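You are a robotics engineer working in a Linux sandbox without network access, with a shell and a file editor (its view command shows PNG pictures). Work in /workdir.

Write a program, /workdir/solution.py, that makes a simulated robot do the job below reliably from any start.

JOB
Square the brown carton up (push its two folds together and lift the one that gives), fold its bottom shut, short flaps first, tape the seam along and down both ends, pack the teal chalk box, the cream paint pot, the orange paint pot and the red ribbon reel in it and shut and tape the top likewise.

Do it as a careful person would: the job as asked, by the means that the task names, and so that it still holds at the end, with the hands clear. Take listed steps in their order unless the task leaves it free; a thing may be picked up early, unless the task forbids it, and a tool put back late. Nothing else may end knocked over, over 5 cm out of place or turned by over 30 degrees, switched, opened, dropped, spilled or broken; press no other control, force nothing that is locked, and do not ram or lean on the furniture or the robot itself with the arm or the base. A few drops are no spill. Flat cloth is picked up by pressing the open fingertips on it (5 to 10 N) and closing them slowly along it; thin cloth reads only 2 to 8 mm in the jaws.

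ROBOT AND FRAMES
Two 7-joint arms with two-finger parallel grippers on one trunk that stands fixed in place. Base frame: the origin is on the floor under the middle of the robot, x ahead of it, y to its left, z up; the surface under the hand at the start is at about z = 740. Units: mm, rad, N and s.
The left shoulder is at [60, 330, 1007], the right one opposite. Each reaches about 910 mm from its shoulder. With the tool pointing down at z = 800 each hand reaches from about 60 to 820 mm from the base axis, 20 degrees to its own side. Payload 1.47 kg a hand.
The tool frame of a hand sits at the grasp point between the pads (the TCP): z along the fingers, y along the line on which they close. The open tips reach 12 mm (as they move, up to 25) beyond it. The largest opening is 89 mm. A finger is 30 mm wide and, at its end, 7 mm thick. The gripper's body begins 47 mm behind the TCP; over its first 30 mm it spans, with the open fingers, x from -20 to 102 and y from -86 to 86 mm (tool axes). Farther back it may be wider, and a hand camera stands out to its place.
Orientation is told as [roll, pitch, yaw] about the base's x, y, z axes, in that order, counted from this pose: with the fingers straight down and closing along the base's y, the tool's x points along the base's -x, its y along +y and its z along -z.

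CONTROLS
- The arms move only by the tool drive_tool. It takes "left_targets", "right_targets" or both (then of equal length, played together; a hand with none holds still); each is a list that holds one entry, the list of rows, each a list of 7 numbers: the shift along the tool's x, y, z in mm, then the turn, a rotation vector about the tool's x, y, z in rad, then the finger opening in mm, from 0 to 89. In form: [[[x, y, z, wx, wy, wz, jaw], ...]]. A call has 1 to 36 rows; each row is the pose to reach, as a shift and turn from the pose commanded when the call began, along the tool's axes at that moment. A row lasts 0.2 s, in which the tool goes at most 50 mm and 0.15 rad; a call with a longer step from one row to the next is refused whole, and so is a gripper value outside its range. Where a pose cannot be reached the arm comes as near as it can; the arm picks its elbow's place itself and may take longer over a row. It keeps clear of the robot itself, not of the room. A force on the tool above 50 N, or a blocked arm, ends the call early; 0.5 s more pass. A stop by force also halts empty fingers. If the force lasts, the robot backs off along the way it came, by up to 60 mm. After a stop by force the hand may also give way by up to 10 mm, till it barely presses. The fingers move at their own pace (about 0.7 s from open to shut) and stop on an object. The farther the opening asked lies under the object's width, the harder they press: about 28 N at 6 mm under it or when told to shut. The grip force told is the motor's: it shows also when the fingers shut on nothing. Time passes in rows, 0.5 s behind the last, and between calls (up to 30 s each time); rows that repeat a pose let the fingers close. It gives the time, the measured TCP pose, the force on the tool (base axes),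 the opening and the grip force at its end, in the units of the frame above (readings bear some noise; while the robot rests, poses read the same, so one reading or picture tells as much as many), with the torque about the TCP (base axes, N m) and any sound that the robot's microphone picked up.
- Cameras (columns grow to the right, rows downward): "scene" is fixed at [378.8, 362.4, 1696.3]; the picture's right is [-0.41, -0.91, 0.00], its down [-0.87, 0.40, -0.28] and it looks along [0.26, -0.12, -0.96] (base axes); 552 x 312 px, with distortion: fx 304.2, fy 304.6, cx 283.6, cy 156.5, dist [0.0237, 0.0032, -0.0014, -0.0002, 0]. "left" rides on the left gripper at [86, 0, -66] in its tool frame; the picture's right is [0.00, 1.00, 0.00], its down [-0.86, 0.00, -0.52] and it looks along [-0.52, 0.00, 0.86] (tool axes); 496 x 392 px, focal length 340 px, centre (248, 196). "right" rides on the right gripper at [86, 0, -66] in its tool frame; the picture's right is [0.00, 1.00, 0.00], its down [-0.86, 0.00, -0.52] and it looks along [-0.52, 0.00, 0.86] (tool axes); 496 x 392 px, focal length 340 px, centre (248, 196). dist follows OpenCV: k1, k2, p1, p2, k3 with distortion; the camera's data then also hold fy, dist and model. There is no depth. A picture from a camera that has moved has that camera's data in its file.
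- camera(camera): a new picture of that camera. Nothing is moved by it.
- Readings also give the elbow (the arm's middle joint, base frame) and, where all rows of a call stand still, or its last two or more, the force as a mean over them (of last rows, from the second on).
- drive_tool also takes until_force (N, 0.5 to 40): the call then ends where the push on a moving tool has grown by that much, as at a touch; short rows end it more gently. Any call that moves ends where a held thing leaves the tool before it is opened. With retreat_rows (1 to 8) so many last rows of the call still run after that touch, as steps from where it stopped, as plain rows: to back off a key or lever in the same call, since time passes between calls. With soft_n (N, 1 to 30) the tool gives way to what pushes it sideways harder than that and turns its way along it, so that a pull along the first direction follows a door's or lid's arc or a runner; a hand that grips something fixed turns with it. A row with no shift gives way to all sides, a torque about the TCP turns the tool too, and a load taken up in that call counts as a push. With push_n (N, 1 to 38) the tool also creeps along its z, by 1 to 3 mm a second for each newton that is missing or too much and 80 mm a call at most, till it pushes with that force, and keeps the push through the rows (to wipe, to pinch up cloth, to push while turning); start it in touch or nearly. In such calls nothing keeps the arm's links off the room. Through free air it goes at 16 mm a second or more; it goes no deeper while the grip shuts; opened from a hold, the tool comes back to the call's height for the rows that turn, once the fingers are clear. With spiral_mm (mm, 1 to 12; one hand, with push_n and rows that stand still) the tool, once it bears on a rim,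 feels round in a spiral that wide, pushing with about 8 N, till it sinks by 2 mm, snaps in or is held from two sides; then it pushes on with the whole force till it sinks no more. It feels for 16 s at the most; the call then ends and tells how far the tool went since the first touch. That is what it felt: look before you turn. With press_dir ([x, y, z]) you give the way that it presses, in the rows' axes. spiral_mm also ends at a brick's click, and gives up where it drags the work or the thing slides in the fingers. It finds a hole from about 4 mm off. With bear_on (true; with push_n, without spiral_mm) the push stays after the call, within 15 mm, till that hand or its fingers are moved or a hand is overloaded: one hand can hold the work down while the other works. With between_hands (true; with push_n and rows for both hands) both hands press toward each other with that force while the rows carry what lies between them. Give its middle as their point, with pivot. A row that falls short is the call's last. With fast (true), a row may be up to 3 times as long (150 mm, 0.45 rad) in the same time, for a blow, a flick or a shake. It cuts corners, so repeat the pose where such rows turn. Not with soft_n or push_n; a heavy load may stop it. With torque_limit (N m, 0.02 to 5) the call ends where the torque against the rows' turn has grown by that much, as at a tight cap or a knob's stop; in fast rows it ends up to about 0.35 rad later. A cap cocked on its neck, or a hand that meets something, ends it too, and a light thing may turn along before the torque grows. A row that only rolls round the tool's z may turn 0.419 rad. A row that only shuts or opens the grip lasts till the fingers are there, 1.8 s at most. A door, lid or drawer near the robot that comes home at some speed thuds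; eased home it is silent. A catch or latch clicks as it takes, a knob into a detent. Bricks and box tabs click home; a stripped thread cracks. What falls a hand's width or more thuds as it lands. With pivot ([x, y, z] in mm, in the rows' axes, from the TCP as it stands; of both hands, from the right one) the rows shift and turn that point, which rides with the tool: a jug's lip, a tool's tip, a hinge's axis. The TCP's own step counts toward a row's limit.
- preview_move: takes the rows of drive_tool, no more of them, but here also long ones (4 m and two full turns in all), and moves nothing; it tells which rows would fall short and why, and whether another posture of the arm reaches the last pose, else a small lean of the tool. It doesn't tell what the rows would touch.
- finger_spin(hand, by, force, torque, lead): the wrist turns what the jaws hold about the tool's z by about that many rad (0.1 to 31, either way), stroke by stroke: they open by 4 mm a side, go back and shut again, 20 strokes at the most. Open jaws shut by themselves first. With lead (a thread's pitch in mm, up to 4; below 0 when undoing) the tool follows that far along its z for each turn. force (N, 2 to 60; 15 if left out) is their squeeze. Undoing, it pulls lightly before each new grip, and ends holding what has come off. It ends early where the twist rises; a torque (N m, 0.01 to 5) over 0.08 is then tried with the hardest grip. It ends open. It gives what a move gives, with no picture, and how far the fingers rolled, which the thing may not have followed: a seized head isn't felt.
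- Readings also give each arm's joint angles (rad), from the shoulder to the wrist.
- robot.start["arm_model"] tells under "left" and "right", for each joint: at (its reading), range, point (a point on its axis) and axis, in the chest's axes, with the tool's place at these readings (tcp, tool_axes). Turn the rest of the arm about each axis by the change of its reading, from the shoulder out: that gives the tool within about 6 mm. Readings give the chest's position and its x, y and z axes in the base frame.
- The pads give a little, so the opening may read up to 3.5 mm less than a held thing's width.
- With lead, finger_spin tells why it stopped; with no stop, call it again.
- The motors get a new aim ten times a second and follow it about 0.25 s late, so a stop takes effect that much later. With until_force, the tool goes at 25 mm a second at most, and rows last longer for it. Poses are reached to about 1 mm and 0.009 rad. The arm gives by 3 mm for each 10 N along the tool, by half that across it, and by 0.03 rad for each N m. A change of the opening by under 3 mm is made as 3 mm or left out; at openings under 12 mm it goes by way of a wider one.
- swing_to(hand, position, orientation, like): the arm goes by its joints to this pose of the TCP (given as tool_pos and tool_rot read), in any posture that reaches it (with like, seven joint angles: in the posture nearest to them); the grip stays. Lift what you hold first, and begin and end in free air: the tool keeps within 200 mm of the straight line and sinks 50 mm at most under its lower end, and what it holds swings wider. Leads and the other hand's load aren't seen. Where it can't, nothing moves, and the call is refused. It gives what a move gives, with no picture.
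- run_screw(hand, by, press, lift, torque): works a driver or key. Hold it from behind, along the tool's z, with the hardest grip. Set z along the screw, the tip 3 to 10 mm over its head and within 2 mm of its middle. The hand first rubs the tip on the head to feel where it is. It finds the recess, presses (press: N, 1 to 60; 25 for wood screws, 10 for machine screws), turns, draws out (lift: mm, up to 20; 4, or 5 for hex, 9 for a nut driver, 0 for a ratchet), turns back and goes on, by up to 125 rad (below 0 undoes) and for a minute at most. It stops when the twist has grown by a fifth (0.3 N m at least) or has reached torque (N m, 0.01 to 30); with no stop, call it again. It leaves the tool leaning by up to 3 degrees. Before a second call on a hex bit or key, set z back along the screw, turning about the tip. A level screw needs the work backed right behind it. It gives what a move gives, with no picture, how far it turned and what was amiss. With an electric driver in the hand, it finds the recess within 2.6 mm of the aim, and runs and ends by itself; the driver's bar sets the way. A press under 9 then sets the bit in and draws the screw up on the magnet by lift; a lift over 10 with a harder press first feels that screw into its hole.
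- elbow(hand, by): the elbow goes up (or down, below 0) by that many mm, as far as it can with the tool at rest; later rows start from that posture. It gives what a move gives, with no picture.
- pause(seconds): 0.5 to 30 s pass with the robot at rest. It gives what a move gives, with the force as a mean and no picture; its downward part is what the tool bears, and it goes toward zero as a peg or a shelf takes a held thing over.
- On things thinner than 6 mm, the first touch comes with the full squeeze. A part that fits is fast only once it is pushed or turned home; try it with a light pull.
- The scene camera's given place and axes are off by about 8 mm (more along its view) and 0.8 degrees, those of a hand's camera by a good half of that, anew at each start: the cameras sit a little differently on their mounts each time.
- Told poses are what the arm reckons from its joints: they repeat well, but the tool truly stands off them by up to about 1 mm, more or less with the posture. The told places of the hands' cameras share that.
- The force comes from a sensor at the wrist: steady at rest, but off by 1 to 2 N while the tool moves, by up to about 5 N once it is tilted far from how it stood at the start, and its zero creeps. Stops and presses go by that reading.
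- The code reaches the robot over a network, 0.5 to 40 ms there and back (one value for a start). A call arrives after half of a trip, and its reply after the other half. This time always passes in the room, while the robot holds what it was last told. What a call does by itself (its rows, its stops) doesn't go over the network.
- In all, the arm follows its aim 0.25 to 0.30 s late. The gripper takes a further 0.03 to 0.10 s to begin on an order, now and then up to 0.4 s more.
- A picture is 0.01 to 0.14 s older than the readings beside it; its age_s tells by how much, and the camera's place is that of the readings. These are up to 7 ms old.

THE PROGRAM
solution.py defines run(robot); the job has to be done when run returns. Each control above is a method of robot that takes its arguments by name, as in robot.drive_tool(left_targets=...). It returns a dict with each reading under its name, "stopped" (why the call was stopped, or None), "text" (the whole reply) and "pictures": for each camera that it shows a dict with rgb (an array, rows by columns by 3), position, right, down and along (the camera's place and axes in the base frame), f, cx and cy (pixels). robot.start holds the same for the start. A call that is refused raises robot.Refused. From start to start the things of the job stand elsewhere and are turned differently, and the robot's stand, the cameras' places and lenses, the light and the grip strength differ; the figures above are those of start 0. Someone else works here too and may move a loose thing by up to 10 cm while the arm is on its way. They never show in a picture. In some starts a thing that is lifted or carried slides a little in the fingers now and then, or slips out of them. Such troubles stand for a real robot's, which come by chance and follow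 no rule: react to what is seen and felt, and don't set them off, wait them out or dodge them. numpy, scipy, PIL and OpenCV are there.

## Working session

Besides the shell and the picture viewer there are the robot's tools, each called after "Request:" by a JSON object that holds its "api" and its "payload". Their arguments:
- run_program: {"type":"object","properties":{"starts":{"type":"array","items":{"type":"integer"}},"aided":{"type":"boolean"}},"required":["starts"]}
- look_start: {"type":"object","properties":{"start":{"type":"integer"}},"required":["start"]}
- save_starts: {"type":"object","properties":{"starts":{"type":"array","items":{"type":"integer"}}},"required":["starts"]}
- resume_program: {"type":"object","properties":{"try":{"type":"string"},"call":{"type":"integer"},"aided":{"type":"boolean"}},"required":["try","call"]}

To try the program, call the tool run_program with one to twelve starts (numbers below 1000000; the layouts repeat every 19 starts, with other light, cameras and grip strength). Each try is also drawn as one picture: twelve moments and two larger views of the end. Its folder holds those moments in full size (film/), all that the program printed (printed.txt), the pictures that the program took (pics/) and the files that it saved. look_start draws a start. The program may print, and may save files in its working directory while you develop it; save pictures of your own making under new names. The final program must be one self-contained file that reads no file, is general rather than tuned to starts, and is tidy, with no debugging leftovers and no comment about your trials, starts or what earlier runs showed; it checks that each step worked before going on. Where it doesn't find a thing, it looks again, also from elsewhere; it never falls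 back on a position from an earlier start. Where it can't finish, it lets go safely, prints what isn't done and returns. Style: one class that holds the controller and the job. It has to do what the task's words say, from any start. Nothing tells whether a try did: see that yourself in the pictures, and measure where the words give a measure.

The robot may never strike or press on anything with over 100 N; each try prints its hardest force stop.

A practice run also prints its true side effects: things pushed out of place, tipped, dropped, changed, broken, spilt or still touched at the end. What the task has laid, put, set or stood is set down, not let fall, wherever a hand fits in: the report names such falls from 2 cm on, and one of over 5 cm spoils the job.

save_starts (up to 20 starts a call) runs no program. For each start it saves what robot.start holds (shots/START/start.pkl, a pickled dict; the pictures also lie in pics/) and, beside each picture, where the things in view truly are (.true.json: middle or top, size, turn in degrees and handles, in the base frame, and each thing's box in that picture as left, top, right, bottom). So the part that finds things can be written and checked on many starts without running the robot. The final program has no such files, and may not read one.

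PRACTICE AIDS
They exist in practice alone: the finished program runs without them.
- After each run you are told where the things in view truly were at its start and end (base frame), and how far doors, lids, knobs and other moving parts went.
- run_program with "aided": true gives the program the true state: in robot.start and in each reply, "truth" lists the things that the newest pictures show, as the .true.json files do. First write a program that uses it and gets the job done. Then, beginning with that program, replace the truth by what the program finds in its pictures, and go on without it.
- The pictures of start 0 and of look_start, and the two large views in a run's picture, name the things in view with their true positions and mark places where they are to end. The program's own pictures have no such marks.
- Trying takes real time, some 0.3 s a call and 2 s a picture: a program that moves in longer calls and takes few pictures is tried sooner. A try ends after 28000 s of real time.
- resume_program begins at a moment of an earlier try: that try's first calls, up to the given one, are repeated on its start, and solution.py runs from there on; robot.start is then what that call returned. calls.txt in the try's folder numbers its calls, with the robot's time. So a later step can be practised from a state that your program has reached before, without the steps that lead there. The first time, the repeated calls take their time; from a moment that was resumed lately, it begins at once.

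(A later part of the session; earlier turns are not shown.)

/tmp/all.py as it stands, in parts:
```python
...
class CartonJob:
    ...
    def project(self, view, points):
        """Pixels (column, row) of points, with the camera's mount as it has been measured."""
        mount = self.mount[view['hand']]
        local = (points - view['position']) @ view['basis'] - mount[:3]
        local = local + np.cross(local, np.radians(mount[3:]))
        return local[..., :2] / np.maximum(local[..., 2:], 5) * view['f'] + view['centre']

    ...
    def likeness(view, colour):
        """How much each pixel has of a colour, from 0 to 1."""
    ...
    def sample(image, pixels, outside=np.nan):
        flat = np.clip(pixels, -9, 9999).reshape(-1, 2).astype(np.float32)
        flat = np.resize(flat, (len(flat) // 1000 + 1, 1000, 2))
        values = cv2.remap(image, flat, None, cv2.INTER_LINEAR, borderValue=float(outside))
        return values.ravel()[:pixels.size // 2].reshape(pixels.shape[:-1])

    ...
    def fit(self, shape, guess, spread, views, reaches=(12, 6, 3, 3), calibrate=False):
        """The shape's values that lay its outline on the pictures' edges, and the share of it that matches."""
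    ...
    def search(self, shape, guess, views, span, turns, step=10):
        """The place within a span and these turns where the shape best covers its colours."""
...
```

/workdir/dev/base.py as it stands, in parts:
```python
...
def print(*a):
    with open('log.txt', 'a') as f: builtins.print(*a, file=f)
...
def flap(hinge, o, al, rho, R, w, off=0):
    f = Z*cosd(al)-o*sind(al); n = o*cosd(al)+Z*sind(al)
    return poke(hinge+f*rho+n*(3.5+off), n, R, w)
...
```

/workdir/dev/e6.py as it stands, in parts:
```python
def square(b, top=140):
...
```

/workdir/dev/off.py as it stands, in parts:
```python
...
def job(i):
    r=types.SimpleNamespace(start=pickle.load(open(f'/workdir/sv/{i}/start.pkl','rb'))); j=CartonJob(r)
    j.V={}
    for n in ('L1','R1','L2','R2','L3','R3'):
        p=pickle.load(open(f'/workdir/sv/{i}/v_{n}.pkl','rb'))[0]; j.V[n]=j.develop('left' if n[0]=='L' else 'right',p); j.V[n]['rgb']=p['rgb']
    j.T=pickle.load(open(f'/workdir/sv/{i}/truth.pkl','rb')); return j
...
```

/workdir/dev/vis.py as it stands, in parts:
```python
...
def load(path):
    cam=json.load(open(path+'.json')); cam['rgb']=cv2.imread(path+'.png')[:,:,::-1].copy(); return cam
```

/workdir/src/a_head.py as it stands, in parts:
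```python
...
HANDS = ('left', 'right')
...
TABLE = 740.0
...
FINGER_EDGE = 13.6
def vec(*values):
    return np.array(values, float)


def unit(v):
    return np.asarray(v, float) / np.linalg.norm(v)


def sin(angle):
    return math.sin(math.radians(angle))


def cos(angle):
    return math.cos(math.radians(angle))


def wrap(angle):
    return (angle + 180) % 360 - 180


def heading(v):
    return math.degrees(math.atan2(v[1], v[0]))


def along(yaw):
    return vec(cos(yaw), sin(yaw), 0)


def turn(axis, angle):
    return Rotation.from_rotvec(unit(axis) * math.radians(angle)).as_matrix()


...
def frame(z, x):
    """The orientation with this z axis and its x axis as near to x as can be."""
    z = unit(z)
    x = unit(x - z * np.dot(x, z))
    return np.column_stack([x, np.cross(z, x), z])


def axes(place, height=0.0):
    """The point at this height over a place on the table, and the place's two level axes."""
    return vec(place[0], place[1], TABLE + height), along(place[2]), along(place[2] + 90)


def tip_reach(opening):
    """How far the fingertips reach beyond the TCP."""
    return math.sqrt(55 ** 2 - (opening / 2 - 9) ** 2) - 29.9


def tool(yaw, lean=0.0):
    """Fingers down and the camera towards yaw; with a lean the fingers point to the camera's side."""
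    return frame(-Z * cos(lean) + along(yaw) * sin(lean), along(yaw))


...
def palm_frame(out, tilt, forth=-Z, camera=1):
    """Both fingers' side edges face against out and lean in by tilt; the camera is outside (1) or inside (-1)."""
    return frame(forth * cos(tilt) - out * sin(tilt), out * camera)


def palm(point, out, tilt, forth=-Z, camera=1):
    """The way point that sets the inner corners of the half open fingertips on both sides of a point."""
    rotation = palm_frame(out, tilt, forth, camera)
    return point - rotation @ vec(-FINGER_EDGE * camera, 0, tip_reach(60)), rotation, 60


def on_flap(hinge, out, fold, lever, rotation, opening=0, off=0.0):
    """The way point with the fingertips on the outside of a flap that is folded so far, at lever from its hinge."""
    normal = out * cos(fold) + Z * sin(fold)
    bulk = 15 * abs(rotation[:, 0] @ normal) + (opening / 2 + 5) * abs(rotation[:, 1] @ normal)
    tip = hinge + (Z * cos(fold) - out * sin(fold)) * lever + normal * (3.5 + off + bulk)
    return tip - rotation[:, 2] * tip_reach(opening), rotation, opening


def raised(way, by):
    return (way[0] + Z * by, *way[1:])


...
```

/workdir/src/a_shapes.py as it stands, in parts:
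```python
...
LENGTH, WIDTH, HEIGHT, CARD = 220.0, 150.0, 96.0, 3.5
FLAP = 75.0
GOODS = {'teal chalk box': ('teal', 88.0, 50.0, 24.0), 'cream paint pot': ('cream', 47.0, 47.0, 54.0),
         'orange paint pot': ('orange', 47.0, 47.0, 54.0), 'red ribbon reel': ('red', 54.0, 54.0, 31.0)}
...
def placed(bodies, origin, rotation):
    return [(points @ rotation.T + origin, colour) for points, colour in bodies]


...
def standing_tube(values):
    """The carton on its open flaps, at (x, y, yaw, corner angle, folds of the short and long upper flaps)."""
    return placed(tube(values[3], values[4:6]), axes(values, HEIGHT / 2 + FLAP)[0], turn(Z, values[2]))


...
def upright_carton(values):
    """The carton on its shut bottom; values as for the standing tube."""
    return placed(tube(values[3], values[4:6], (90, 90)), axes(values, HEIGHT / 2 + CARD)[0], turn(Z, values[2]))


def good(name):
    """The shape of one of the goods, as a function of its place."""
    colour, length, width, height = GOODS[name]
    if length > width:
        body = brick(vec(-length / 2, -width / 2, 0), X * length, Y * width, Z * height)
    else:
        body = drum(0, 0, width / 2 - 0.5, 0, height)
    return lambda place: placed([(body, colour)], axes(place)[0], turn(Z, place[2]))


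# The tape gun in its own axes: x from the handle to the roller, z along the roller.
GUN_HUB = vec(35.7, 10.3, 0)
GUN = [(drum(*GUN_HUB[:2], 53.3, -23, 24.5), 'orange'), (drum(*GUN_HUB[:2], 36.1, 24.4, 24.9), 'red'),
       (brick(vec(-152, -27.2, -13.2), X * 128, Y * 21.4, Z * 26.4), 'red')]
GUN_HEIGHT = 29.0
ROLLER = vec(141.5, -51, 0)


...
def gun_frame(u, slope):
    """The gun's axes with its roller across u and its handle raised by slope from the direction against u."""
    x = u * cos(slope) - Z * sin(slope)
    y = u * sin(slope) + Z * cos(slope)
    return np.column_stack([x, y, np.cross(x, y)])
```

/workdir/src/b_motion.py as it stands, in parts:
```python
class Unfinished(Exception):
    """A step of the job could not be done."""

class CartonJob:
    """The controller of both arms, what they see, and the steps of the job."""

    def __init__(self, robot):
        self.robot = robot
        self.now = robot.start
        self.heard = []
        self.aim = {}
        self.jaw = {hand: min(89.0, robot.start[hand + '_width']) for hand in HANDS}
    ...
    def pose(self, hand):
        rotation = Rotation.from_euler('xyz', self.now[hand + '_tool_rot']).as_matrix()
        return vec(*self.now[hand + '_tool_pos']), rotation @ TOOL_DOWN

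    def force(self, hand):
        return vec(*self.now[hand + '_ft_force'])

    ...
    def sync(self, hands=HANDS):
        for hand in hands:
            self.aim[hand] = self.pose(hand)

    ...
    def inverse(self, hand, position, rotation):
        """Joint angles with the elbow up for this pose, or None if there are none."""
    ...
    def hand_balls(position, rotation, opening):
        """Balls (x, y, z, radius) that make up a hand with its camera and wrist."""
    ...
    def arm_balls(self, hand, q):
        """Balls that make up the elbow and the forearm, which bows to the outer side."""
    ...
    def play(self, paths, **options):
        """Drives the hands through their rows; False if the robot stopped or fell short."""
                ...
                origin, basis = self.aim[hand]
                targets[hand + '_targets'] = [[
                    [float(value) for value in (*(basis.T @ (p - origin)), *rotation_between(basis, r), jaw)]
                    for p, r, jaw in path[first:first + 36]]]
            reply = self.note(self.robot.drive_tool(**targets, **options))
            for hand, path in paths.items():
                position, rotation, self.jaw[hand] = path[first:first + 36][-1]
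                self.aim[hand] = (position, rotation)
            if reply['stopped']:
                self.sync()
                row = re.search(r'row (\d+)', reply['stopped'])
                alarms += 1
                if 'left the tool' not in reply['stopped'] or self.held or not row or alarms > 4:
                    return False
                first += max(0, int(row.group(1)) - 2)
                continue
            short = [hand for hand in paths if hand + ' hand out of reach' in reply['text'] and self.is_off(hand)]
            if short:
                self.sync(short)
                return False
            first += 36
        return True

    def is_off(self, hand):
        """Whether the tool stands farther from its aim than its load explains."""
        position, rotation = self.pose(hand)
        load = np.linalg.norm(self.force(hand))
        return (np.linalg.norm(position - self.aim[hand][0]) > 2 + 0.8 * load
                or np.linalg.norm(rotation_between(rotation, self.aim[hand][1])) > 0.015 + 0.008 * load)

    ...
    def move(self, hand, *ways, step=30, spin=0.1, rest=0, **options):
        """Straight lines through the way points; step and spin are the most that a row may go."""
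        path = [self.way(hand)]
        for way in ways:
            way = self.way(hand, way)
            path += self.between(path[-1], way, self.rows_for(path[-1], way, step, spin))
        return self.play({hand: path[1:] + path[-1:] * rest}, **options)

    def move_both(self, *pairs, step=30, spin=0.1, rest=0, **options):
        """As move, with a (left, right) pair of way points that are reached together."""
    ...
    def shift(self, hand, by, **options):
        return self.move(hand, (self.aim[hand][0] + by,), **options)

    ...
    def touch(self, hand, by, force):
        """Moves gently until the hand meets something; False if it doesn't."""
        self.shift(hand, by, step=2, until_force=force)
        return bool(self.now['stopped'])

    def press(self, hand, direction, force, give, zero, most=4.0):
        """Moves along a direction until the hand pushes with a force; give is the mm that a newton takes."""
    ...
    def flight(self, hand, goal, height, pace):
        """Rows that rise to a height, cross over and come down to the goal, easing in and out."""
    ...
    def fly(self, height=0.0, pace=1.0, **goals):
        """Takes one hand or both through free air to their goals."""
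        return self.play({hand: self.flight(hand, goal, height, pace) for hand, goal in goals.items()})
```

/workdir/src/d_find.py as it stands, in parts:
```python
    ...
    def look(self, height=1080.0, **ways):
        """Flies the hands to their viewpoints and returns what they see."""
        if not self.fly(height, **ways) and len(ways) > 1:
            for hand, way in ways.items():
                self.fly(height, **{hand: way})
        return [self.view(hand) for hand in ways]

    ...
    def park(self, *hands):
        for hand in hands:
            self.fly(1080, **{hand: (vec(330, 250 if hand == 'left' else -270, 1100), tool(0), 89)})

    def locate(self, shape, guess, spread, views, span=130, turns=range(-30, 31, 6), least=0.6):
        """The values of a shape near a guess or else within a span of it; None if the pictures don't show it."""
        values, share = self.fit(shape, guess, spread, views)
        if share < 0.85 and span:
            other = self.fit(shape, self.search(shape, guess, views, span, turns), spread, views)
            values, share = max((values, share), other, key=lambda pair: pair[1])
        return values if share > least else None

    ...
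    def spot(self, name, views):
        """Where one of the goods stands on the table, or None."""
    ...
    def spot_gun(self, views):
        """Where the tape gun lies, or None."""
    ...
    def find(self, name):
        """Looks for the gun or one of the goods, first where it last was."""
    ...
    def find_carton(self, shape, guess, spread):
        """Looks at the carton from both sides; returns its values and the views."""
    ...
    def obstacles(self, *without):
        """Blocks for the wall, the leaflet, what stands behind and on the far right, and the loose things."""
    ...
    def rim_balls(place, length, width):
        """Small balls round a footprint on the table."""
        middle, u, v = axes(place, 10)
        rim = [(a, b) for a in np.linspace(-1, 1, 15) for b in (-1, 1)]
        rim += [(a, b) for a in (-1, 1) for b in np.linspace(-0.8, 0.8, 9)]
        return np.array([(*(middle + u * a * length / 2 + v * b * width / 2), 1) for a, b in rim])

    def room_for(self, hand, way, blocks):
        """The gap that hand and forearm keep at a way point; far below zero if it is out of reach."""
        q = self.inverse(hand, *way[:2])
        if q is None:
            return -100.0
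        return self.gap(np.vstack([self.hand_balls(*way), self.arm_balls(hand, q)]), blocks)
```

View /workdir/start0/pics/000_scene.png

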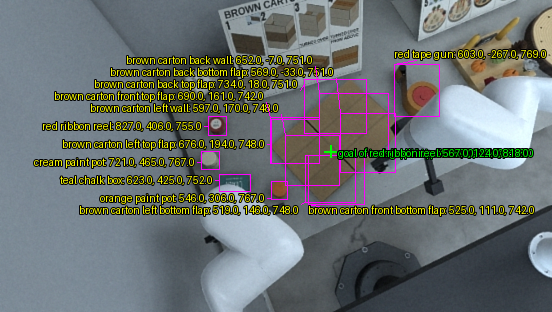

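```bash
cd /workdir
python3 - <<'E'
import re
p='src/a_shapes.py'; s=open(p).read()
s=s.replace("""axes(values, HEIGHT / 2 + FLAP)[0]""","""axes(values, WAIST[standing_tube])[0]""").replace("""axes(values, HEIGHT / 2 + CARD)[0]""","""axes(values, WAIST[upright_carton])[0]""")
s=s.replace('''def good(name):''','''WAIST = {standing_tube: 124.0, upright_carton: 51.5}


def good(name):''')
s+='''

def gun_pose(seat, roller, u, slope):
    """The way point that puts the roller at a point; seat is the tool's pose in the gun's axes."""
    basis = gun_frame(u, slope)
    return roller + basis @ (seat[0] - ROLLER), basis @ seat[1], 0
'''
s=s.replace("ROLLER = vec(141.5, -51, 0)\n","ROLLER, NOSE, GUN_GRIP = vec(141.5, -51, 0), vec(150, -17, -29), vec(-48, -17, 1)\n")
open(p,'w').write(s)

p='src/b_motion.py'; s=open(p).read()
s=s.replace('''class CartonJob:''','''class Slipped(Unfinished):
    """What a hand held has left its fingers."""


class CartonJob:''')
s=s.replace('''            if reply['stopped']:
                self.sync()
                row = re.search(r'row (\\d+)', reply['stopped'])
                alarms += 1
                if 'left the tool' not in reply['stopped'] or self.held or not row or alarms > 4:
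''','''            if reply['stopped']:
                self.sync()
            self.check_hold()
            if reply['stopped']:
                row = re.search(r'row (\\d+)', reply['stopped'])
                alarms += 1
                if 'left the tool' not in reply['stopped'] or not row or alarms > 4:
''')
s=s.replace('''    def is_off(self, hand):''','''    def check_hold(self):
        for hand, (name, width) in list(self.held.items()):
            if self.width(hand) < width - 9:
                del self.held[hand]
                raise Slipped(f'the {name} slipped out of the hand')

    def is_off(self, hand):''')
s=s.replace('''        return self.play({hand: self.flight(hand, goal, height, pace) for hand, goal in goals.items()})
''','''        if self.play({hand: self.flight(hand, goal, height, pace) for hand, goal in goals.items()}):
            return True
        return len(goals) > 1 and all([self.fly(height, pace, **{hand: goal}) for hand, goal in goals.items()])

    @staticmethod
    def ensure(condition, trouble):
        if not condition:
            raise Unfinished(trouble)
''')
open(p,'w').write(s)

p='src/d_find.py'; s=open(p).read()
s=s.replace('''        if not self.fly(height, **ways) and len(ways) > 1:
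            for hand, way in ways.items():
                self.fly(height, **{hand: way})
''','''        self.fly(height, **ways)
''')
i=s.index('    def room_for(')
s=s[:i]+'''    def arm_room(self, hand, way, blocks):
        """The gap that elbow and forearm keep at a way point; far below zero if it is out of reach."""
        q = self.inverse(hand, *way[:2])
        if q is None:
            return -100.0
        other = self.chain[HANDS[hand == 'left']]['point'][0]
        return self.gap(self.arm_balls(hand, q), blocks + [(*other[:2], 0, 0, 0, 90, 1400)])

    def choose(self, options, blocks, enough=18.0):
        """The value of the option (value, cost, balls, {hand: way points}) with most room for its cost, and that room."""
        ranked = []
        for value, cost, balls, ways in options:
            ways = [(hand, way) for hand in ways for way in ways[hand]]
            balls = np.vstack([*balls, *(self.hand_balls(*way) for _, way in ways)])
            ranked.append((min(enough, self.gap(balls, blocks)), cost, value, ways))
        best = (-np.inf, None, None)
        for room, cost, value, ways in sorted(ranked, key=lambda option: option[1] - option[0]):
            for hand, way in ways:
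                if room - cost > best[0]:
                    room = min(room, self.arm_room(hand, way, blocks))
            if room - cost > best[0]:
                best = (room - cost, value, room)
        return best[1:]
'''
open(p,'w').write(s)
E
cat > src/e_square.py <<'E'
    # Squaring the carton up

    @staticmethod
    def fold_ways(place, height=0.0):
        """Both hands just outside the blank's two folds."""
        middle, u, _ = axes(place, height)
        return palm(middle - u * 193, -u, 5), palm(middle + u * 193, u, 15, camera=-1)

    @staticmethod
    def palms(middle, yaw, half, pitch):
        """Both hands on the sides of something, with the fingers raised by pitch from straight down towards yaw."""
        forth = along(yaw) * sin(pitch) - Z * cos(pitch)
        return tuple(palm(middle + out * half, out, 24, forth) for out in (along(yaw + 90), along(yaw - 90)))

    def place_for_blank(self):
        """The place nearest to the blank where there is room to open it and to stand it up."""
        def option(place):
            middle, u, v = axes(place)
            leaning = [(*(middle + u * (SLIDE - 189 - rise) + v * b + Z * rise), 1)
                       for rise in (20, 55) for b in range(-120, 121, 20)]
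            ways = zip(self.fold_ways(place), self.palms(middle + u * (SLIDE - 75) + Z * 78, place[2] + 90, 135, 55))
            away = np.linalg.norm(place - self.carton)
            cost = (away > 0) * 5 + away / 60 + abs(place[2] + 90) / 6 + abs(place[1] - 50) / 60
            return place, cost, [self.rim_balls(place, 372, 248), leaning], dict(zip(HANDS, ways))

        nearest = max(self.front + 118, 420)
        places = [vec(*place) for place in itertools.product(
            np.arange(nearest, max(nearest + 1, 601), 20), range(-40, 161, 15), range(-104, -75, 7))]
        if abs(self.carton[2] + 90) < 17 and nearest - 10 < self.carton[0] < 610:
            places.append(self.carton)
        return self.choose(map(option, places), self.obstacles())[0]

    def drag_route(self, goal):
        """Places that the blank passes on its way to a goal, turning where there is room."""
        def option(pivot):
            stops = np.array([self.carton, (*pivot, self.carton[2]), (*pivot, goal[2]), goal])
            route = [a + (b - a) * part for a, b in zip(stops, stops[1:]) for part in np.arange(1, 9) / 8]
            length = np.linalg.norm(np.diff(stops[:, :2], axis=0), axis=1).sum()
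            return route, length / 50, [self.rim_balls(place, 372, 248) for place in route[3:]], {}

        pivots = [goal[:2] + (dx, dy) for dx in range(-60, 41, 20) for dy in range(-80, 81, 20)]
        return self.choose([option(pivot) for pivot in pivots if pivot[0] > self.front + 85], self.obstacles())[0]

    def drag_blank(self, goal):
        """Slides the blank towards a place under the fingertips of both hands."""
        swing = np.clip(wrap(goal[2] - self.carton[2]), -90, 90)
        route = self.drag_route(vec(*goal[:2], self.carton[2] + swing))

        def tips(place, heights):
            yaw = place[2] - self.carton[2] - swing / 2
            return tuple((vec(*place[:2], height) + along(yaw + side) * 95, tool(yaw), 0)
                         for side, height in zip((90, -90), heights))

        above = TABLE + tip_reach(0) + 24
        self.ensure(self.fly(1000, **dict(zip(HANDS, tips(self.carton, (above, above))))), "the blank can't be reached")
        zero = {hand: self.force(hand) for hand in HANDS}
        if all(self.touch(hand, -Z * 20, 3) for hand in HANDS):
            for hand in HANDS:
                self.press(hand, -Z, 6, 0.4, zero[hand])
            heights = [self.aim[hand][0][2] for hand in HANDS]
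            self.move_both(*(tips(place, heights) for place in route), step=10, spin=0.06)
            self.carton = route[-1]
        self.rise(40)

    def rise(self, by):
        self.move_both([raised(self.aim[hand], by) for hand in HANDS], step=20)

    def take_folds(self):
        """Sets the fingertips against the two folds; returns the points where they touch, or None."""
        views = self.look(1000, **dict(zip(HANDS, self.fold_ways(self.carton, 130))))
        place = self.locate(flat_blank, self.carton, (10, 10, 4), views, span=0)
        if place is None or np.linalg.norm(place - self.carton) > 12:
            return None
        u = along(self.carton[2])
        self.move_both(self.fold_ways(self.carton, 30), self.fold_ways(self.carton, 15), step=20)
        for hand, clear in zip(HANDS, (0.5, 2.0)):
            self.touch(hand, -Z * 22, 3)
            self.shift(hand, Z * clear)
        if max(self.aim[hand][0][2] - way[0][2] for hand, way in zip(HANDS, self.fold_ways(self.carton))) > 6:
            return None
        self.shift('left', u * 8, step=3)
        if not self.touch('right', -u * 25, 4):
            return None
        return [self.aim[hand][0] + self.aim[hand][1] @ vec(side * FINGER_EDGE, 0, tip_reach(60))
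                for hand, side in zip(HANDS, (-1, 1))]

    def open_blank(self, left, right):
        """Pushes the folds together, lifts the right one and bends the walls past square so that they stay."""
        u = along(self.carton[2])

        def squeezing(angle, preload, tilt, slid):
            lift = 30 * (sin(tilt) - sin(5))
            angle -= math.degrees(math.asin(lift / LENGTH))
            low = left + u * slid * SLIDE + Z * lift
            high = (right + u * (slid * SLIDE - WIDTH * (1 - cos(angle)))
                    + Z * (WIDTH * (sin(angle) - sin(2)) - min(2, angle / 20)))
            inward = unit(high - low) * preload
            return palm(low + inward * (1, 1, 0), -u, tilt), palm(high - inward, u, 15, camera=-1)

        def on_fold(angle, radius):
            point = right + u * (SLIDE - WIDTH + radius * cos(angle)) + Z * (radius * sin(angle) - WIDTH * sin(2))
            return palm(point, u, 15, camera=-1)

        self.move_both(squeezing(2, 14, 5, 0), step=6, rest=2)
        stages = ((6, 14, 5, 0), (10, 11, 5, 0), (15, 8, 5, 0), (20, 6, 5, 0), (30, 4, 5, 0),
                  (45, 2, 5, 0.18), (60, 1, 5, 0.45), (75, 1, 9, 0.82), (88, 1, 15, 1))
        if not self.move_both(*(squeezing(*stage) for stage in stages), step=5, spin=0.04):
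            return
        self.move('right', on_fold(87, 145.5), step=3)
        corner = self.aim['left'][0]
        self.move('left', (corner - u * 10 - Z * 3,), (corner - u * 25 + Z * 60,), (corner - u * 50 + Z * 200,), step=20)
        self.move('right', *(on_fold(angle, 146.5) for angle in (95, 105, 115, 125, 135, 140)), step=6, rest=3)
        self.move('right', *(on_fold(angle, 147.5) for angle in (125, 110, 100, 90, 80)), step=6)
        self.shift('right', u * 10 + Z * 10, step=4)

    def square_up(self):
        for _ in range(8):
            goal = self.place_for_blank()
            if np.linalg.norm(goal - self.carton) > 8:
                self.drag_blank(goal)
                self.find_carton(flat_blank, self.carton, (30, 30, 10))
                continue
            folds = self.take_folds()
            if folds is None:
                self.rise(60)
                self.find_carton(flat_blank, self.carton, (30, 30, 10))
                continue
            self.open_blank(*folds)
            self.rise(50)
            middle, u, _ = axes(self.carton)
            self.find_carton(lying_tube, (*(middle + u * (SLIDE - 65))[:2], self.carton[2], 82), (20, 20, 8, 10))
            self.ensure(65 < self.carton[3] < 110, "the carton didn't stay open")
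            return
        raise Unfinished("the blank couldn't be opened")

    # Turning the carton

    def place_for_carton(self):
        """The place with room for folding, taping, turning over and packing."""
        seat = (GUN_GRIP - X * 4, tool(0, 45))

        def option(place):
            floor, u, _ = axes(place)
            ring = [(*(floor + along(a) * 138 + Z * 10), 2) for a in range(0, 360, 10)]
            roll = [(*(floor + u * (198 + 45 * cos(a)) + along(place[2] + 90) * b + Z * (147 + 45 * sin(a))), 9)
                    for a in (-90, -60, -30, 0, 30) for b in (-16, 16)]
            palms = zip(self.palms(floor + Z * 124, 0, 135, -35), self.palms(floor + Z * 124, place[2], 100, 55),
                        self.palms(floor + Z * 113, TUMBLE_YAW, 100, -35), self.palms(floor + Z * 51, TUMBLE_YAW, 100, -35))
            ways = dict(zip(HANDS, map(list, palms)))
            ways['left'] += [self.packing_way(name, (*place[:2], TUMBLE_YAW)) for name in GOODS]
            ways['right'] += [gun_pose(seat, floor + u * s + Z * (level + h), u, slope) for level in (103, 175)
                              for s, h, slope in ((137, 30, 88), (120, -62, 88), (-134, -12, 34), (-120, -55, 34))]
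            cost = abs(place[0] - 510) / 25 + abs(place[1] - 45) / 25 + abs(place[2] + 25) / 3
            return place, cost, [ring, roll], ways

        nearest = max(self.front + 110, 440)
        places = itertools.product(np.arange(nearest, max(nearest + 1, 571), 15), range(-30, 121, 15), (-25, -35))
        return self.choose([option(vec(*place)) for place in places], self.obstacles())[0]

    def roll_over(self, start, end, half, height):
        """Takes the carton between both hands and tips its far side down; start and end are (x, y, z, yaw)."""
        def holding(at, pitch, gap):
            return self.palms(at[:3], at[3], half + gap, pitch)

        up, side = vec(0, 0, 1, 0), along(start[3] + 90)
        self.ensure(self.fly(1050, **dict(zip(HANDS, holding(start + up * 150, 20, 30)))), "the carton can't be reached")
        self.ensure(self.move_both(holding(start + up * 50, 55, 22), holding(start, 55, 22), rest=3),
                    "the hands didn't get beside the carton")
        zero = self.force('left') - self.force('right')
        self.move_both(holding(start, 55, 2), step=6)
        gap, squeeze = -1.0, 0.0
        while squeeze < 7.5 and gap > -11:
            gap -= np.clip((9 - squeeze) * 0.8, 1, 3)
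            self.move_both(holding(start, 55, gap), step=2, rest=3)
            squeeze = (self.force('left') - self.force('right') - zero) @ side / 2
        if squeeze > 5:
            high = [vec(*at[:2], TABLE + height, at[3]) for at in (start, end)]
            turning = [holding(high[0] + (high[1] - high[0]) * k / 18, 55 - 5 * k, gap) for k in range(19)]
            self.ensure(self.move_both(*turning, holding(end + up * 5, -35, gap), step=12, spin=0.09),
                        "the carton couldn't be turned over")
            self.move_both(holding(end, -35, gap), holding(end, -35, 3), step=2)
            self.move_both(holding(end, -35, 22), holding(end + up * 120, 0, 35), step=15)
        else:
            self.move_both(holding(start, 55, 22), holding(start + up * 150, 20, 30), step=15)
        return squeeze > 5

    def stand_up(self):
        """Stands the tube on its top flaps, bottom up."""
        self.station = self.place_for_carton()
        for _ in range(3):
            x, y, yaw, corner = self.carton
            if self.roll_over(vec(x, y, TABLE + CARD + sin(corner) * WIDTH / 2, yaw + 90),
                              vec(*self.station[:2], TABLE + WAIST[standing_tube], 0), 113.5, 155):
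                self.find_carton(standing_tube, (*self.station[:2], -90, 90, 0, 0), (15, 15, 6, 5, 5, 5))
                return
            self.find_carton(lying_tube, self.carton, (30, 30, 10, 10))
        raise Unfinished("the carton couldn't be stood up")

    def turn_over(self):
        """Tips the carton onto its far end and from there onto its taped bottom."""
        on_end = vec(*self.station[:2], TUMBLE_YAW)
        upright = vec(*on_end, 90, 0, 0)
        for before, after, height, shape, goal in ((124, 113.5, 180, carton_on_end, on_end),
                                                   (113.5, 51.5, 175, upright_carton, upright)):
            for _ in range(3):
                if self.roll_over(vec(*self.carton[:2], TABLE + before, self.carton[2]),
                                  vec(*goal[:2], TABLE + after, goal[2]), 78.5, height):
                    break
                self.find_carton(self.shape, self.carton, SPREAD[:len(self.carton)])
            else:
                raise Unfinished("the carton couldn't be turned over")
            self.find_carton(shape, goal, SPREAD[:len(goal)])

    def bring_to_station(self):
        """Leads the carton by one of its long flaps to its place."""
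        def pinching(place, opening):
            point, _, v = axes(place, WAIST[self.shape] + 124)
            return point - v * 76.75, tool(place[2]), opening

        for _ in range(3):
            start = self.carton[:3]
            if np.linalg.norm(start[:2] - self.station[:2]) < 14 and abs(start[2] - self.station[2]) < 5:
                return
            self.park('left')
            self.fly(1060, right=raised(pinching(start, 36), 45))
            if self.move('right', pinching(start, 36), step=5, until_force=4):
                self.grip('right', 0)
                self.move('right', *(pinching(start + (self.station - start) * k / 8, 0) for k in range(1, 9)),
                          step=10, spin=0.06)
                self.grip('right', 30)
                start = self.station
            self.shift('right', Z * 60, step=15)
            self.find_carton(self.shape, (*start, *self.carton[3:]), SPREAD)
        raise Unfinished("the carton couldn't be brought to its place")

E
cat > src/f_flaps.py <<'E'
    # Folding the flaps

    def crease_short_flaps(self):
        """Bends both short flaps well in at once, so that they keep the open tube square."""
        waist, u, _ = axes(self.carton, WAIST[self.shape])

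        def folding(fold, off=0.0, lift=0.0):
            return tuple(on_flap(waist + out * LENGTH / 2 + Z * (44.5 + lift), out, fold, 55 - fold / 15,
                                 palm_frame(out, 20 - fold / 15), 60, off) for out in (-u, u))

        self.ensure(self.fly(1060, **dict(zip(HANDS, folding(0, 10, 40)))), "the short flaps can't be reached")
        self.move_both(folding(0, 10), step=15)
        self.move_both(*(folding(fold) for fold in np.arange(0, 136, 7.5)), step=6, rest=2)
        self.move_both(*(folding(fold) for fold in range(120, 59, -15)), folding(60, 0, 60), step=10)
        self.find_carton(self.shape, (*self.carton[:4], 62, 0), SPREAD)
        self.ensure(self.carton[4] > 35, "the short flaps didn't fold")

    def fold_flaps(self):
        """Folds the short flaps and holds them down while the long ones are folded over them."""
        top, u, v = axes(self.carton, WAIST[self.shape] + HEIGHT / 2)
        yaw = self.carton[2]

        def far_short(fold, lever, off=0.0, lift=0.0):
            """The left hand's far finger draws the flap in; its near finger ends on the other short flap."""
            rotation = tool(yaw - 90, 10)
            point = (top + u * LENGTH / 2 + v * 30 + Z * (lift - CARD) + (Z * cos(fold) - u * sin(fold)) * lever
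                     + (u * cos(fold) + Z * sin(fold)) * (CARD + off))
            return point - u * 44.5 - rotation @ vec(-15, 0, tip_reach(89)), rotation, 89

        def near_short(fold, lever, off=0.0, lift=0.0):
            hinge = top - u * LENGTH / 2 - v * 15 + Z * (lift - CARD)
            return on_flap(hinge, -u, fold, lever, turn(u, 10) @ palm_frame(-u, 30), 0, off)

        def right_long(fold, lever, off=0.0, lift=0.0):
            return on_flap(top - v * WIDTH / 2 - u * 80 + Z * lift, -v, fold, lever, palm_frame(-v, 30), 0, off)

        def left_long(fold, lever, off=0.0, lift=0.0):
            rotation = frame(-Z * cos(30) - v * sin(30), u)
            return on_flap(top + v * WIDTH / 2 - u * 80 + Z * lift, v, fold, lever, rotation, 0, off)

        self.ensure(self.fly(1060, left=far_short(0, 68, 10, 50), right=near_short(0, 60, 15, 50)),
                    "the short flaps can't be reached")
        self.move_both((far_short(0, 68, 10), near_short(0, 60, 12)), step=15)
        stages = ((0, 68, 0, 60), (8, 66, 10, 56), (16, 64, 22, 52), (26, 63, 36, 48), (38, 62, 52, 44),
                  (50, 62, 68, 42), (62, 63, 84, 40), (78, 64, 94, 40), (93, 65, 96, 40))
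        self.move_both(*((far_short(*stage[:2]), near_short(*stage[2:])) for stage in stages), step=5)
        self.move('right', near_short(96, 40, 30), near_short(96, 20, 100), right_long(0, 68, 25, 60),
                  right_long(0, 68, 12), step=25)
        spiral = ((0, 68), (8, 65), (16, 62), (24, 59), (32, 56), (42, 53), (52, 51), (62, 50), (75, 50), (91, 50))
        self.move('right', *(right_long(*stage) for stage in spiral[:-2]), step=5)
        self.move('left', far_short(93, 65, 0, 40), (far_short(93, 65, 0, 110)[0] + v * 30,), step=20)
        self.move('right', *(right_long(*stage) for stage in spiral[-2:]), step=5)
        self.move('left', left_long(0, 68, 25, 60), left_long(0, 68, 12))
        self.move('left', *(left_long(*stage) for stage in spiral), step=5, rest=2)
        self.move_both(*((left_long(*stage), right_long(*stage))
                         for stage in ((70, 50), (45, 50), (30, 50, 10), (30, 50, 30, 60))), step=10)

    def shut(self):
        for _ in range(3):
            self.bring_to_station()
            self.fold_flaps()
            self.find_carton(self.shape, (*self.carton[:3], 90, 86, 42), (15, 15, 6, 2, 3, 10))
            if self.carton[5] > 28:
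                return
        raise Unfinished("the flaps didn't fold")

    def hold_flaps(self):
        """Closes the left hand's fingers on both long flaps until they lie flat, and presses on them."""
        top, u, _ = axes(self.carton, WAIST[self.shape] + HEIGHT / 2)
        rotation = tool(self.carton[2], 25)

        def closing(fold):
            opening = min(89.0, WIDTH - 2 * (58 * sin(fold) - CARD * cos(fold)))
            point = top - u * 80 + Z * (58 * cos(fold) + CARD * sin(fold))
            return point - rotation @ vec(-15, 0, tip_reach(opening)), rotation, opening

        self.ensure(self.fly(1080, left=(*raised(closing(40), 40)[:2], 89)), "the long flaps can't be reached")
        zero = self.force('left')
        self.move('left', (*closing(40)[:2], 89), step=10)
        self.move('left', *(closing(fold) for fold in range(42, 91, 4)), step=4)
        self.press('left', -Z, 16, 0.5, zero)

E
cat > src/g_tape.py <<'E'
    # Taping

    def gun_ways(self):
        """The hand on the lying gun's handle, with the handle lifted, and with the gun stood on its nose."""
        place = self.places['gun']
        middle, _, v = axes(place, GUN_HEIGHT)
        grip, nose = (middle + turn(Z, place[2]) @ point for point in (GUN_GRIP, NOSE))
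        lifted = grip + Z * (turn(v, 27) @ (grip - nose) + nose - grip)[2]
        nose = lifted - turn(v, 27) @ (grip - nose)
        tipping = [(nose + turn(v, 27 + more) @ (grip - middle - turn(Z, place[2]) @ NOSE), tool(place[2], 20 - more), 0)
                   for more in range(5, 36, 5)]
        return (grip, tool(place[2], 20), 20), (lifted, tool(place[2], 20), 20), tipping

    def measure_seat(self):
        """Sees how the gun sits in the fingers."""
        position, rotation = self.pose('right')

        def seat(values):
            return vec(*values[:3]), turn(Z, values[4]) @ turn(X, values[5]) @ tool(0, values[3])

        def shape(values):
            point, facing = seat(values)
            return placed(GUN, position - rotation @ facing.T @ point, rotation @ facing.T)

        views = [self.view('right')]
        fits = [self.fit(shape, (GUN_GRIP[0] - back, GUN_GRIP[1], 0, 45, 0, 0), (10, 1, 5, 5, 1, 1), views, (30, 16, 8, 4))
                for back in (2, 14)]
        values, share = max(fits, key=lambda pair: pair[1])
        self.seat = seat(values)
        return share > 0.5

    def take_gun(self):
        for _ in range(5):
            grip, lifted, tipping = self.gun_ways()
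            views = self.look(1060, right=(grip[0] + Z * 130, grip[1], 89))
            place = self.spot_gun(views)
            if place is None or np.linalg.norm(place - self.places['gun']) > 15:
                self.find('gun')
                continue
            self.places['gun'] = place
            grip, lifted, tipping = self.gun_ways()
            self.move('right', (grip[0] + Z * 50, grip[1], 46), step=20)
            if self.move('right', grip[:2], step=4, until_force=6):
                self.grip('right', 20)
                if 17 < self.width('right') < 26:
                    self.move('right', lifted, step=6)
                    self.grip('right', 0)
                    if self.width('right') > 15:
                        self.held['right'] = ('tape gun', self.width('right'))
                        self.move('right', *tipping, step=10, spin=0.05)
                        self.fly(pace=0.5, right=raised(self.aim['right'], 60))
                        return
            self.grip('right', 46)
            self.shift('right', Z * 80, step=15)
            self.find('gun')
        raise Unfinished("the tape gun couldn't be picked up")

    def put_gun_back(self):
        grip, lifted, tipping = self.gun_ways()
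        self.fly(990, 0.6, right=raised(tipping[-1], 25))
        self.move('right', *tipping[::-1], (lifted[0] - Z * 8, lifted[1]), step=6, spin=0.05)
        self.held.pop('right')
        self.grip('right', 20)
        self.move('right', grip, step=6)
        self.grip('right', 46)
        self.shift('right', Z * 100, step=20)

    def lay_tape(self):
        """Rolls tape up the far wall, along the seam and down the near wall, and cuts it there."""
        top, u, v = axes(self.carton, WAIST[self.shape] + HEIGHT / 2 + CARD)

        def roller(s, h, slope, aside=0.0):
            return gun_pose(self.seat, top + u * s + v * aside + Z * h, u, slope)

        def roll(*ways, step=8, spin=0.08):
            self.ensure(self.move('right', *ways, step=step, spin=spin, rest=3), "the tape gun didn't get along")
            return self.force('right') - zero

        def wall_press(side, h, slope, s, give):
            for _ in range(5):
                missing = 5.2 - side * roll(roller(side * s, h, slope), step=4) @ u
                if abs(missing) < 0.3:
                    break
                s -= np.clip(missing * give, -7, 7)
            return s

        self.ensure(self.fly(1000, 0.6, right=roller(137, 30, 88, -170)), "the tape gun can't be brought to the carton")
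        self.ensure(self.measure_seat(), "the tape gun doesn't sit in the hand as it should")
        self.hold_flaps()
        zero = self.force('right')
        roll(roller(137, 30, 88), roller(137, -62, 88), step=15)
        zero = self.force('right')
        s = wall_press(1, -62, 88, 118, 2.3)
        roll(roller(s, -8, 88))
        roll(*(roller(s + ds, h, 88) for ds, h in ((0.5, 0.6), (1.5, 4), (2.2, 7), (1.3, 9), (-1.4, 10.5), (-5.5, 11))), step=4)
        level = 14.5
        for s, slope in ((103, 88), (103, 88), (80, 86), (55, 84), (20, 70), (-30, 60), (-70, 55), (-108, 50)):
            give = 0.45 + 2.1 * cos(slope + 9) ** 2
            level += (roll(roller(s, level - 7.5 * give, slope))[2] - 7.5) * give
            if s == 55:
                start = self.aim['left'][0]
                self.move('left', (start + Z * 30,), (start + Z * 60 + v * 170,), step=25)
        rotation = frame(-Z * cos(20) - v * sin(20), u)
        corner = (top + v * 45 + u * 30 - rotation @ vec(0, -9, tip_reach(0)), rotation, 0)
        self.move('left', raised(corner, 60), raised(corner, 6), step=20, rest=3)
        self.press('left', -Z, 15, 0.4, self.force('left'), 6)
        roll(roller(-112, 24, 50), roller(-132, 14, 36), roller(-134, -12, 34), step=6, spin=0.05)
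        zero = self.force('right')
        s = wall_press(-1, -12, 34, 121.5, 1.4)
        for h in (-30, -55):
            s -= (5.2 + roll(roller(-s, h, 34)) @ u) * 1.4
        self.heard = []
        for slope in range(38, 71, 4):
            roll(roller(-s, -55, slope))
            if any('snap' in sound for sound in self.heard):
                break
        roll(roller(-160, -45, slope), roller(-170, 40, slope), step=15)
        self.shift('left', Z * 60, step=20)
        self.park('left')
        self.move('right', roller(-170, 40, slope, -170), step=20)

    def tape_shows(self, views):
        """Whether the pictures show tape along the seam and down both ends."""
        top, u, _ = axes(self.carton, WAIST[self.shape] + HEIGHT / 2 + CARD)
        stretches = [[top + u * s for s in range(-100, 101, 10)]]
        stretches += [[top + u * s - Z * h for h in range(10, 41, 5)] for s in (-114, 114)]
        return [max(np.mean(self.sample(self.likeness(view, 'orange'), self.project(view, np.array(points)), 0) > 0.65)
                    for view in views) for points in stretches]

    def tape(self):
        self.park('left')
        self.take_gun()
        self.lay_tape()
        self.put_gun_back()
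        views = self.find_carton(self.shape, (*self.carton[:3], 90, 90, 90), (15, 15, 6, 2, 1, 5))
        self.tape_shows(views)

E
cat > src/h_pack.py <<'E'
    # Packing

    @staticmethod
    def packing_way(name, place):
        """The hand where it lets go of one of the goods in the carton."""
        grip, lean, offset, yaw, floor, opening = PACKING[name]
        point, u, _ = axes(place, floor + grip)
        return point + u * offset, tool(place[2] + yaw, lean), opening

    def grasp_for(self, name):
        """The way point for gripping one of the goods with most room, and that room."""
        _, length, width, _ = GOODS[name]
        place, (grip, lean) = self.places[name], PACKING[name][:2]
        options = []
        for yaw in (place[2], place[2] + 180) if length > width else range(0, 360, 10):
            way = (axes(place, grip)[0], tool(yaw, lean), width + 18)
            options.append((way, abs(wrap(yaw)) / 45, [], {'left': [way, raised(way, 110)]}))
        return self.choose(options, self.obstacles(name) + [(*self.carton[:3], 116, 81, 0, 920)])

    def pick(self, name):
        width = GOODS[name][2]
        for _ in range(5):
            way, _ = self.grasp_for(name)
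            place = self.spot(name, self.look(1000, left=(way[0] + Z * 110, way[1], 89)))
            if place is None or np.linalg.norm((place - self.places[name])[:2]) > 12:
                self.find(name)
                continue
            self.places[name] = place
            way, _ = self.grasp_for(name)
            self.fly(left=raised(way, 50))
            if self.move('left', way, step=5, until_force=5):
                self.grip('left', 0)
                if abs(self.width('left') - width) < 6:
                    self.held['left'] = (name, self.width('left'))
                    return
                self.grip('left', way[2])
            self.shift('left', Z * 80, step=15)
            self.find(name)
        raise Unfinished(f"the {name} couldn't be picked up")

    def put_in(self, name):
        way = self.packing_way(name, self.carton)
        self.ensure(self.fly(990, 0.8, left=(vec(*way[0][:2], 985), way[1], 0)), f"the {name} can't be brought over the carton")
        self.move('left', (way[0] + Z * 8,), step=10, until_force=5)
        self.touch('left', -Z * 16, 2.5)
        self.held.pop('left')
        self.grip('left', way[2])
        self.move('left', (vec(*way[0][:2], 985),), step=15)
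        del self.places[name]

    def pack(self):
        self.park('right')
        for name in GOODS:
            self.pick(name)
            self.put_in(name)
        self.find_carton(self.shape, self.carton, SPREAD)

    # The whole job

    def let_go(self):
        """Sets down what the hands hold and takes them clear."""
        if 'right' in self.held:
            self.put_gun_back()
        self.rise(60)

    def work(self):
        steps = [('finding the things', self.survey), ('squaring the carton up', self.square_up),
                 ('standing it up', self.stand_up), ('creasing the short flaps', self.crease_short_flaps),
                 ('shutting the bottom', self.shut), ('taping the bottom', self.tape),
                 ('turning it over', self.turn_over), ('packing', self.pack),
                 ('shutting the top', self.shut), ('taping the top', self.tape)]
        for index, (_, step) in enumerate(steps):
            try:
                step()
            except (Unfinished, self.robot.Refused) as trouble:
                print(f'Stopped: {trouble}. Not done: ' + ', '.join(name for name, _ in steps[index:]) + '.')
                self.let_go()
                return
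        self.park(*HANDS)


def run(robot):
    CartonJob(robot).work()
E
python3 - <<'E'
p='/workdir/src/a_shapes.py'; s=open(p).read()
s+='''

# How far the blank slides while it opens, the carton's yaw while it is turned over and packed,
# and how far a fit may lie off its guess.
SLIDE, TUMBLE_YAW, SPREAD = 90.0, -5.0, (15, 15, 6, 4, 10, 5)
# Each thing's grip height, the hand's lean, offset along the carton and yaw in it, the height that the
# thing is set down on, and the opening that lets it go.
PACKING = {'teal chalk box': (30, 8, 0, -40, 7, 56), 'cream paint pot': (48, -20, -79, 0, 7, 51),
           'orange paint pot': (48, -20, 79, -180, 7, 51), 'red ribbon reel': (31, 5, 0, -33, 31, 60)}
'''
open(p,'w').write(s)
E
cat > dev/t7.py <<'E'
from off import *
for i in range(19):
    j=job(i); r=pickle.load(open(f'/workdir/sv/{i}/room.pkl','rb'))
    j.front,j.side,j.leaflet,j.carton,j.places=r['front'],r['side'],r['leaflet'],vec(*r['blank']),r['places']
    ch=j.choose; out=[]
    def c2(o,b,**k):
        v=ch(o,b,**k); out.append(round(v[1])); return v
    j.choose=c2
    t=time.time(); g=j.place_for_blank(); t1=time.time()
    rt=j.drag_route(g) if np.linalg.norm(g-j.carton)>8 else None; t2=time.time()
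    st=j.place_for_carton(); t3=time.time()
    b=j.carton; j.carton=vec(*st[:2],-5); G=[]
    for n in GOODS:
        w,_=j.grasp_for(n); G.append(round(heading(w[1][:,0]))); j.places={k:v for k,v in j.places.items() if k!=n}
    print(i,b.round(),g.round(),None if rt is None else rt[7][:2].round(),'st',st,out,G,'%.1f %.1f %.1f %.1f'%(t1-t,t2-t1,t3-t2,time.time()-t3))
E
cd dev && python3 t7.py
```

```text
0 [628.  63. -73.] [504.  35. -97.] [504.  35.] st [496. 105. -35.] [17, 18, 14, 18, 18, 18, -100] [69, -60, 0, 0] 0.3 0.3 1.4 0.3
1 [492.  -6. -95.] [420.  35. -83.] [420.  35.] st [470.  45. -35.] [13, 18, 18, 18, 18, 18, 18] [55, 0, 0, 20] 0.6 0.4 0.4 0.0
2 [ 504.  123. -115.] [520. 125. -90.] [460.  85.] st [440.  45. -35.] [18, 14, 18, 18, 18, 18, 14] [9, 0, -50, 40] 0.5 0.4 0.8 0.0
3 [ 507.   62. -166.] [520.  50. -90.] [480.  30.] st [470.  45. -35.] [18, 17, 18, -29, 18, 18, 18] [61, 0, -90, 50] 0.5 0.4 0.9 0.0
4 [ 451.  -17. -127.] [440.   5. -90.] [440.   5.] st [470.  45. -35.] [18, 18, 18, 18, 18, 18, 18] [-6, 0, -10, 0] 0.5 0.4 1.0 0.0
5 [520. 104. -85.] [520. 104. -85.] None st [498. 105. -35.] [16, 14, 18, 18, 18, 18] [-66, 0, 0, 80] 0.3 0.0 1.0 0.0
6 [577. 130. -93.] [505. 140. -90.] [505. 140.] st [497. 105. -35.] [1, 18, 14, -8, 18, 18, 18] [82, 0, 0, 0] 0.3 0.3 0.4 0.0
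7 [629.  55. -65.] [595.  35. -90.] [595.  35.] st [547.  45. -25.] [18, 18, -100, 18, 18, 18, -19] [17, 0, -40, 50] 0.2 0.4 0.6 0.1
8 [ 560.  -14. -110.] [562. -10. -90.] [562. -10.] st [494. 105. -35.] [18, 18, -13, 13, 18, 18, 18] [40, 60, 0, 0] 0.3 0.4 1.8 0.0
9 [538.  54. -73.] [534.  80. -90.] [534.  80.] st [461.  45. -35.] [18, 18, 18, 18, 5, 18, 18] [-41, -80, 0, 0] 0.4 0.4 1.3 0.0
10 [471.  52. -97.] [475.  35. -90.] [475.  35.] st [462.  45. -35.] [18, 18, 18, 18, 18, 18, 18] [45, 0, -30, 0] 0.4 0.3 0.7 0.0
11 [634.  75. -90.] [574.  50. -90.] [574.  50.] st [546.  45. -25.] [18, 18, -100, 2, 18, 18, -100] [44, -60, 110, 0] 0.2 0.3 0.6 0.3
12 [ 483.   12. -103.] [520.  50. -90.] [520.  30.] st [470.  45. -35.] [18, 18, 18, 18, 18, 18, 18] [47, -50, -20, 0] 0.5 0.4 0.7 0.0
13 [399.  20. -93.] [420. -10. -90.] [420. -10.] st [455.  45. -35.] [18, 18, 18, 18, 18, 18, 18] [-14, -30, -30, 0] 0.5 0.4 0.4 0.0
14 [438.   7. -58.] [440.  35. -90.] [440.  15.] st [455.  45. -35.] [13, 18, 18, 18, 9, 18, 18] [37, -80, -10, 0] 0.5 0.4 0.3 0.0
15 [ 530.  101. -109.] [520.  80. -90.] [520.  80.] st [470.  45. -35.] [18, 18, 18, 18, 18, 18, 17] [-73, -70, -20, 50] 0.5 0.4 1.1 0.0
16 [485.  74. -90.] [485.  74. -90.] None st [470.  45. -35.] [13, 18, -37, 18, 18, 2] [154, 0, -40, -90] 0.5 0.0 0.7 0.0
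17 [620.  21. -91.] [ 504.  -25. -104.] [484.  -5.] st [496. 105. -35.] [18, 13, -16, 1, 18, 18, 18] [90, -120, -20, 0] 0.3 0.2 1.5 0.1
18 [515. 112. -85.] [520. 140. -90.] [520. 140.] st [485.  90. -35.] [-2, 9, 13, 18, 18, 12, 18] [72, 0, -70, 0] 0.5 0.4 0.5 0.0
```

```bash
cd /workdir/dev && cat > t8.py <<'E'
from off import *
j=job(1); far=[(0,5000,0,1,1,0,0)]
seat = (GUN_GRIP - X * 4, tool(0, 45))
def ways_of(place):
    floor, u, _ = axes(place)
    palms = zip(j.palms(floor + Z * 124, 0, 135, -35), j.palms(floor + Z * 124, place[2], 100, 55),
                j.palms(floor + Z * 113, TUMBLE_YAW, 100, -35), j.palms(floor + Z * 51, TUMBLE_YAW, 100, -35))
    ways = dict(zip(HANDS, map(list, palms)))
    ways['left'] += [j.packing_way(name, (*place[:2], TUMBLE_YAW)) for name in GOODS]
    ways['right'] += [gun_pose(seat, floor + u * s + Z * (level + h), u, slope) for level in (103, 175)
                      for s, h, slope in ((137, 30, 88), (120, -62, 88), (-134, -12, 34), (-120, -55, 34))]
    return ways
for yaw in (-25,-35):
  for x in (450,500,550):
    for y in (0,50,100):
        W=ways_of(vec(x,y,yaw)); print(yaw,x,y,*[[min(99,round(j.arm_room(h,w,far))) for w in W[h]] for h in HANDS])
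W=ways_of(vec(500,50,-25)); np.set_printoptions(precision=2)
for w in W['right'][4:]: print(w[0], (w[0]-w[1][:,2]*247).round(), j.inverse('right',*w[:2]))
E
python3 t8.py
```

```text
-25 450 0 [99, 99, 99, 99, 99, 99, 99, 99] [99, -100, 99, 99, 99, 99, 99, 99, 99, 99, 99, 99]
-25 450 50 [99, 99, 99, 99, 99, 99, 99, 99] [99, -100, 99, 99, 99, 99, 99, 99, 99, 99, 99, 99]
-25 450 100 [99, 99, 99, 99, 99, 99, 99, 99] [99, -100, 99, 99, 99, 99, 77, 71, 99, 99, 95, 89]
-25 500 0 [99, 99, 99, 99, 99, 99, 99, 99] [99, -100, 99, 99, 99, 99, 99, 99, 99, 99, 99, 99]
-25 500 50 [99, 99, 99, 99, 99, 99, 99, 99] [99, -100, 99, 99, 99, 99, 99, 99, 99, 99, 99, 99]
-25 500 100 [99, 99, 99, 99, 99, 99, 99, 99] [99, -100, 99, 99, 99, 99, 78, 74, 99, 99, 98, 94]
-25 550 0 [99, 99, 99, 99, 99, 99, 99, 99] [99, -100, 99, 99, 99, 99, -100, -100, 99, 99, -100, -100]
-25 550 50 [99, 99, 99, 99, 99, 99, 99, 99] [99, -100, 99, 99, 99, 99, -100, -100, 99, 99, -100, -100]
-25 550 100 [99, 99, 99, 99, 99, 99, 99, 99] [99, -100, 99, 99, 99, 99, -100, -100, 99, 99, -100, -100]
-35 450 0 [99, 99, 99, 99, 99, 99, 99, 99] [99, 99, 99, 99, 99, 99, 99, 98, 99, 99, 99, 99]
-35 450 50 [99, 99, 99, 99, 99, 99, 99, 99] [99, 99, 99, 99, 99, 99, 56, 54, 99, 99, 73, 71]
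-35 450 100 [99, 99, 99, 99, 99, 99, 99, 99] [99, 99, 99, 99, 99, 99, 12, 10, 99, 99, 28, 26]
-35 500 0 [99, 99, 99, 99, 99, 99, 99, 99] [99, -100, 99, 99, 99, 99, 99, 99, 99, 99, 99, 99]
-35 500 50 [99, 99, 99, 99, 99, 99, 99, 99] [99, -100, 99, 99, 99, 99, 61, 60, 99, 99, 79, 79]
-35 500 100 [99, 99, 99, 99, 99, 99, 99, 99] [99, -100, 99, 99, 99, 99, 19, 19, 99, 99, 35, 36]
-35 550 0 [99, 99, 99, 99, 99, 99, 99, 99] [99, -100, 99, 99, 99, 99, 99, 99, 99, 99, 99, 99]
-35 550 50 [99, 99, 99, 99, 99, 99, 99, 99] [99, -100, 99, 99, 99, 99, 78, 79, 99, 99, 96, 98]
-35 550 100 [99, 99, 99, 99, 99, 99, 99, 99] [99, -100, 99, 99, 99, 99, 41, 44, 99, 99, 56, 59]
[ 648.42  -20.31 1067.57] [ 569. -176. 1242.] [0.34 0.25 0.03 1.71 0.79 0.71 1.88]
[633.01 -13.13 975.57] [ 554. -169. 1150.] [0.38 0.3  0.05 1.87 0.99 0.54 1.65]
[249.97 165.49 967.39] [  45.   68. 1065.] [ 1.5   0.02 -0.    2.34 -1.63  0.92 -2.  ]
[262.66 159.57 924.39] [  58.   62. 1022.] [ 1.46  0.11 -0.01  2.36 -1.74  0.91 -1.86]
[ 648.42  -20.31 1139.57] [ 569. -176. 1314.] [0.33 0.22 0.02 1.55 0.68 0.86 2.03]
[ 633.01  -13.13 1047.57] [ 554. -169. 1222.] [0.37 0.22 0.03 1.79 0.83 0.65 1.84]
[ 249.97  165.49 1039.39] [  45.   68. 1137.] [ 1.49 -0.11  0.    2.3  -1.5   0.93 -2.21]
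[262.66 159.57 996.39] [  58.   62. 1094.] [ 1.45 -0.05  0.    2.34 -1.6   0.89 -2.08]
```

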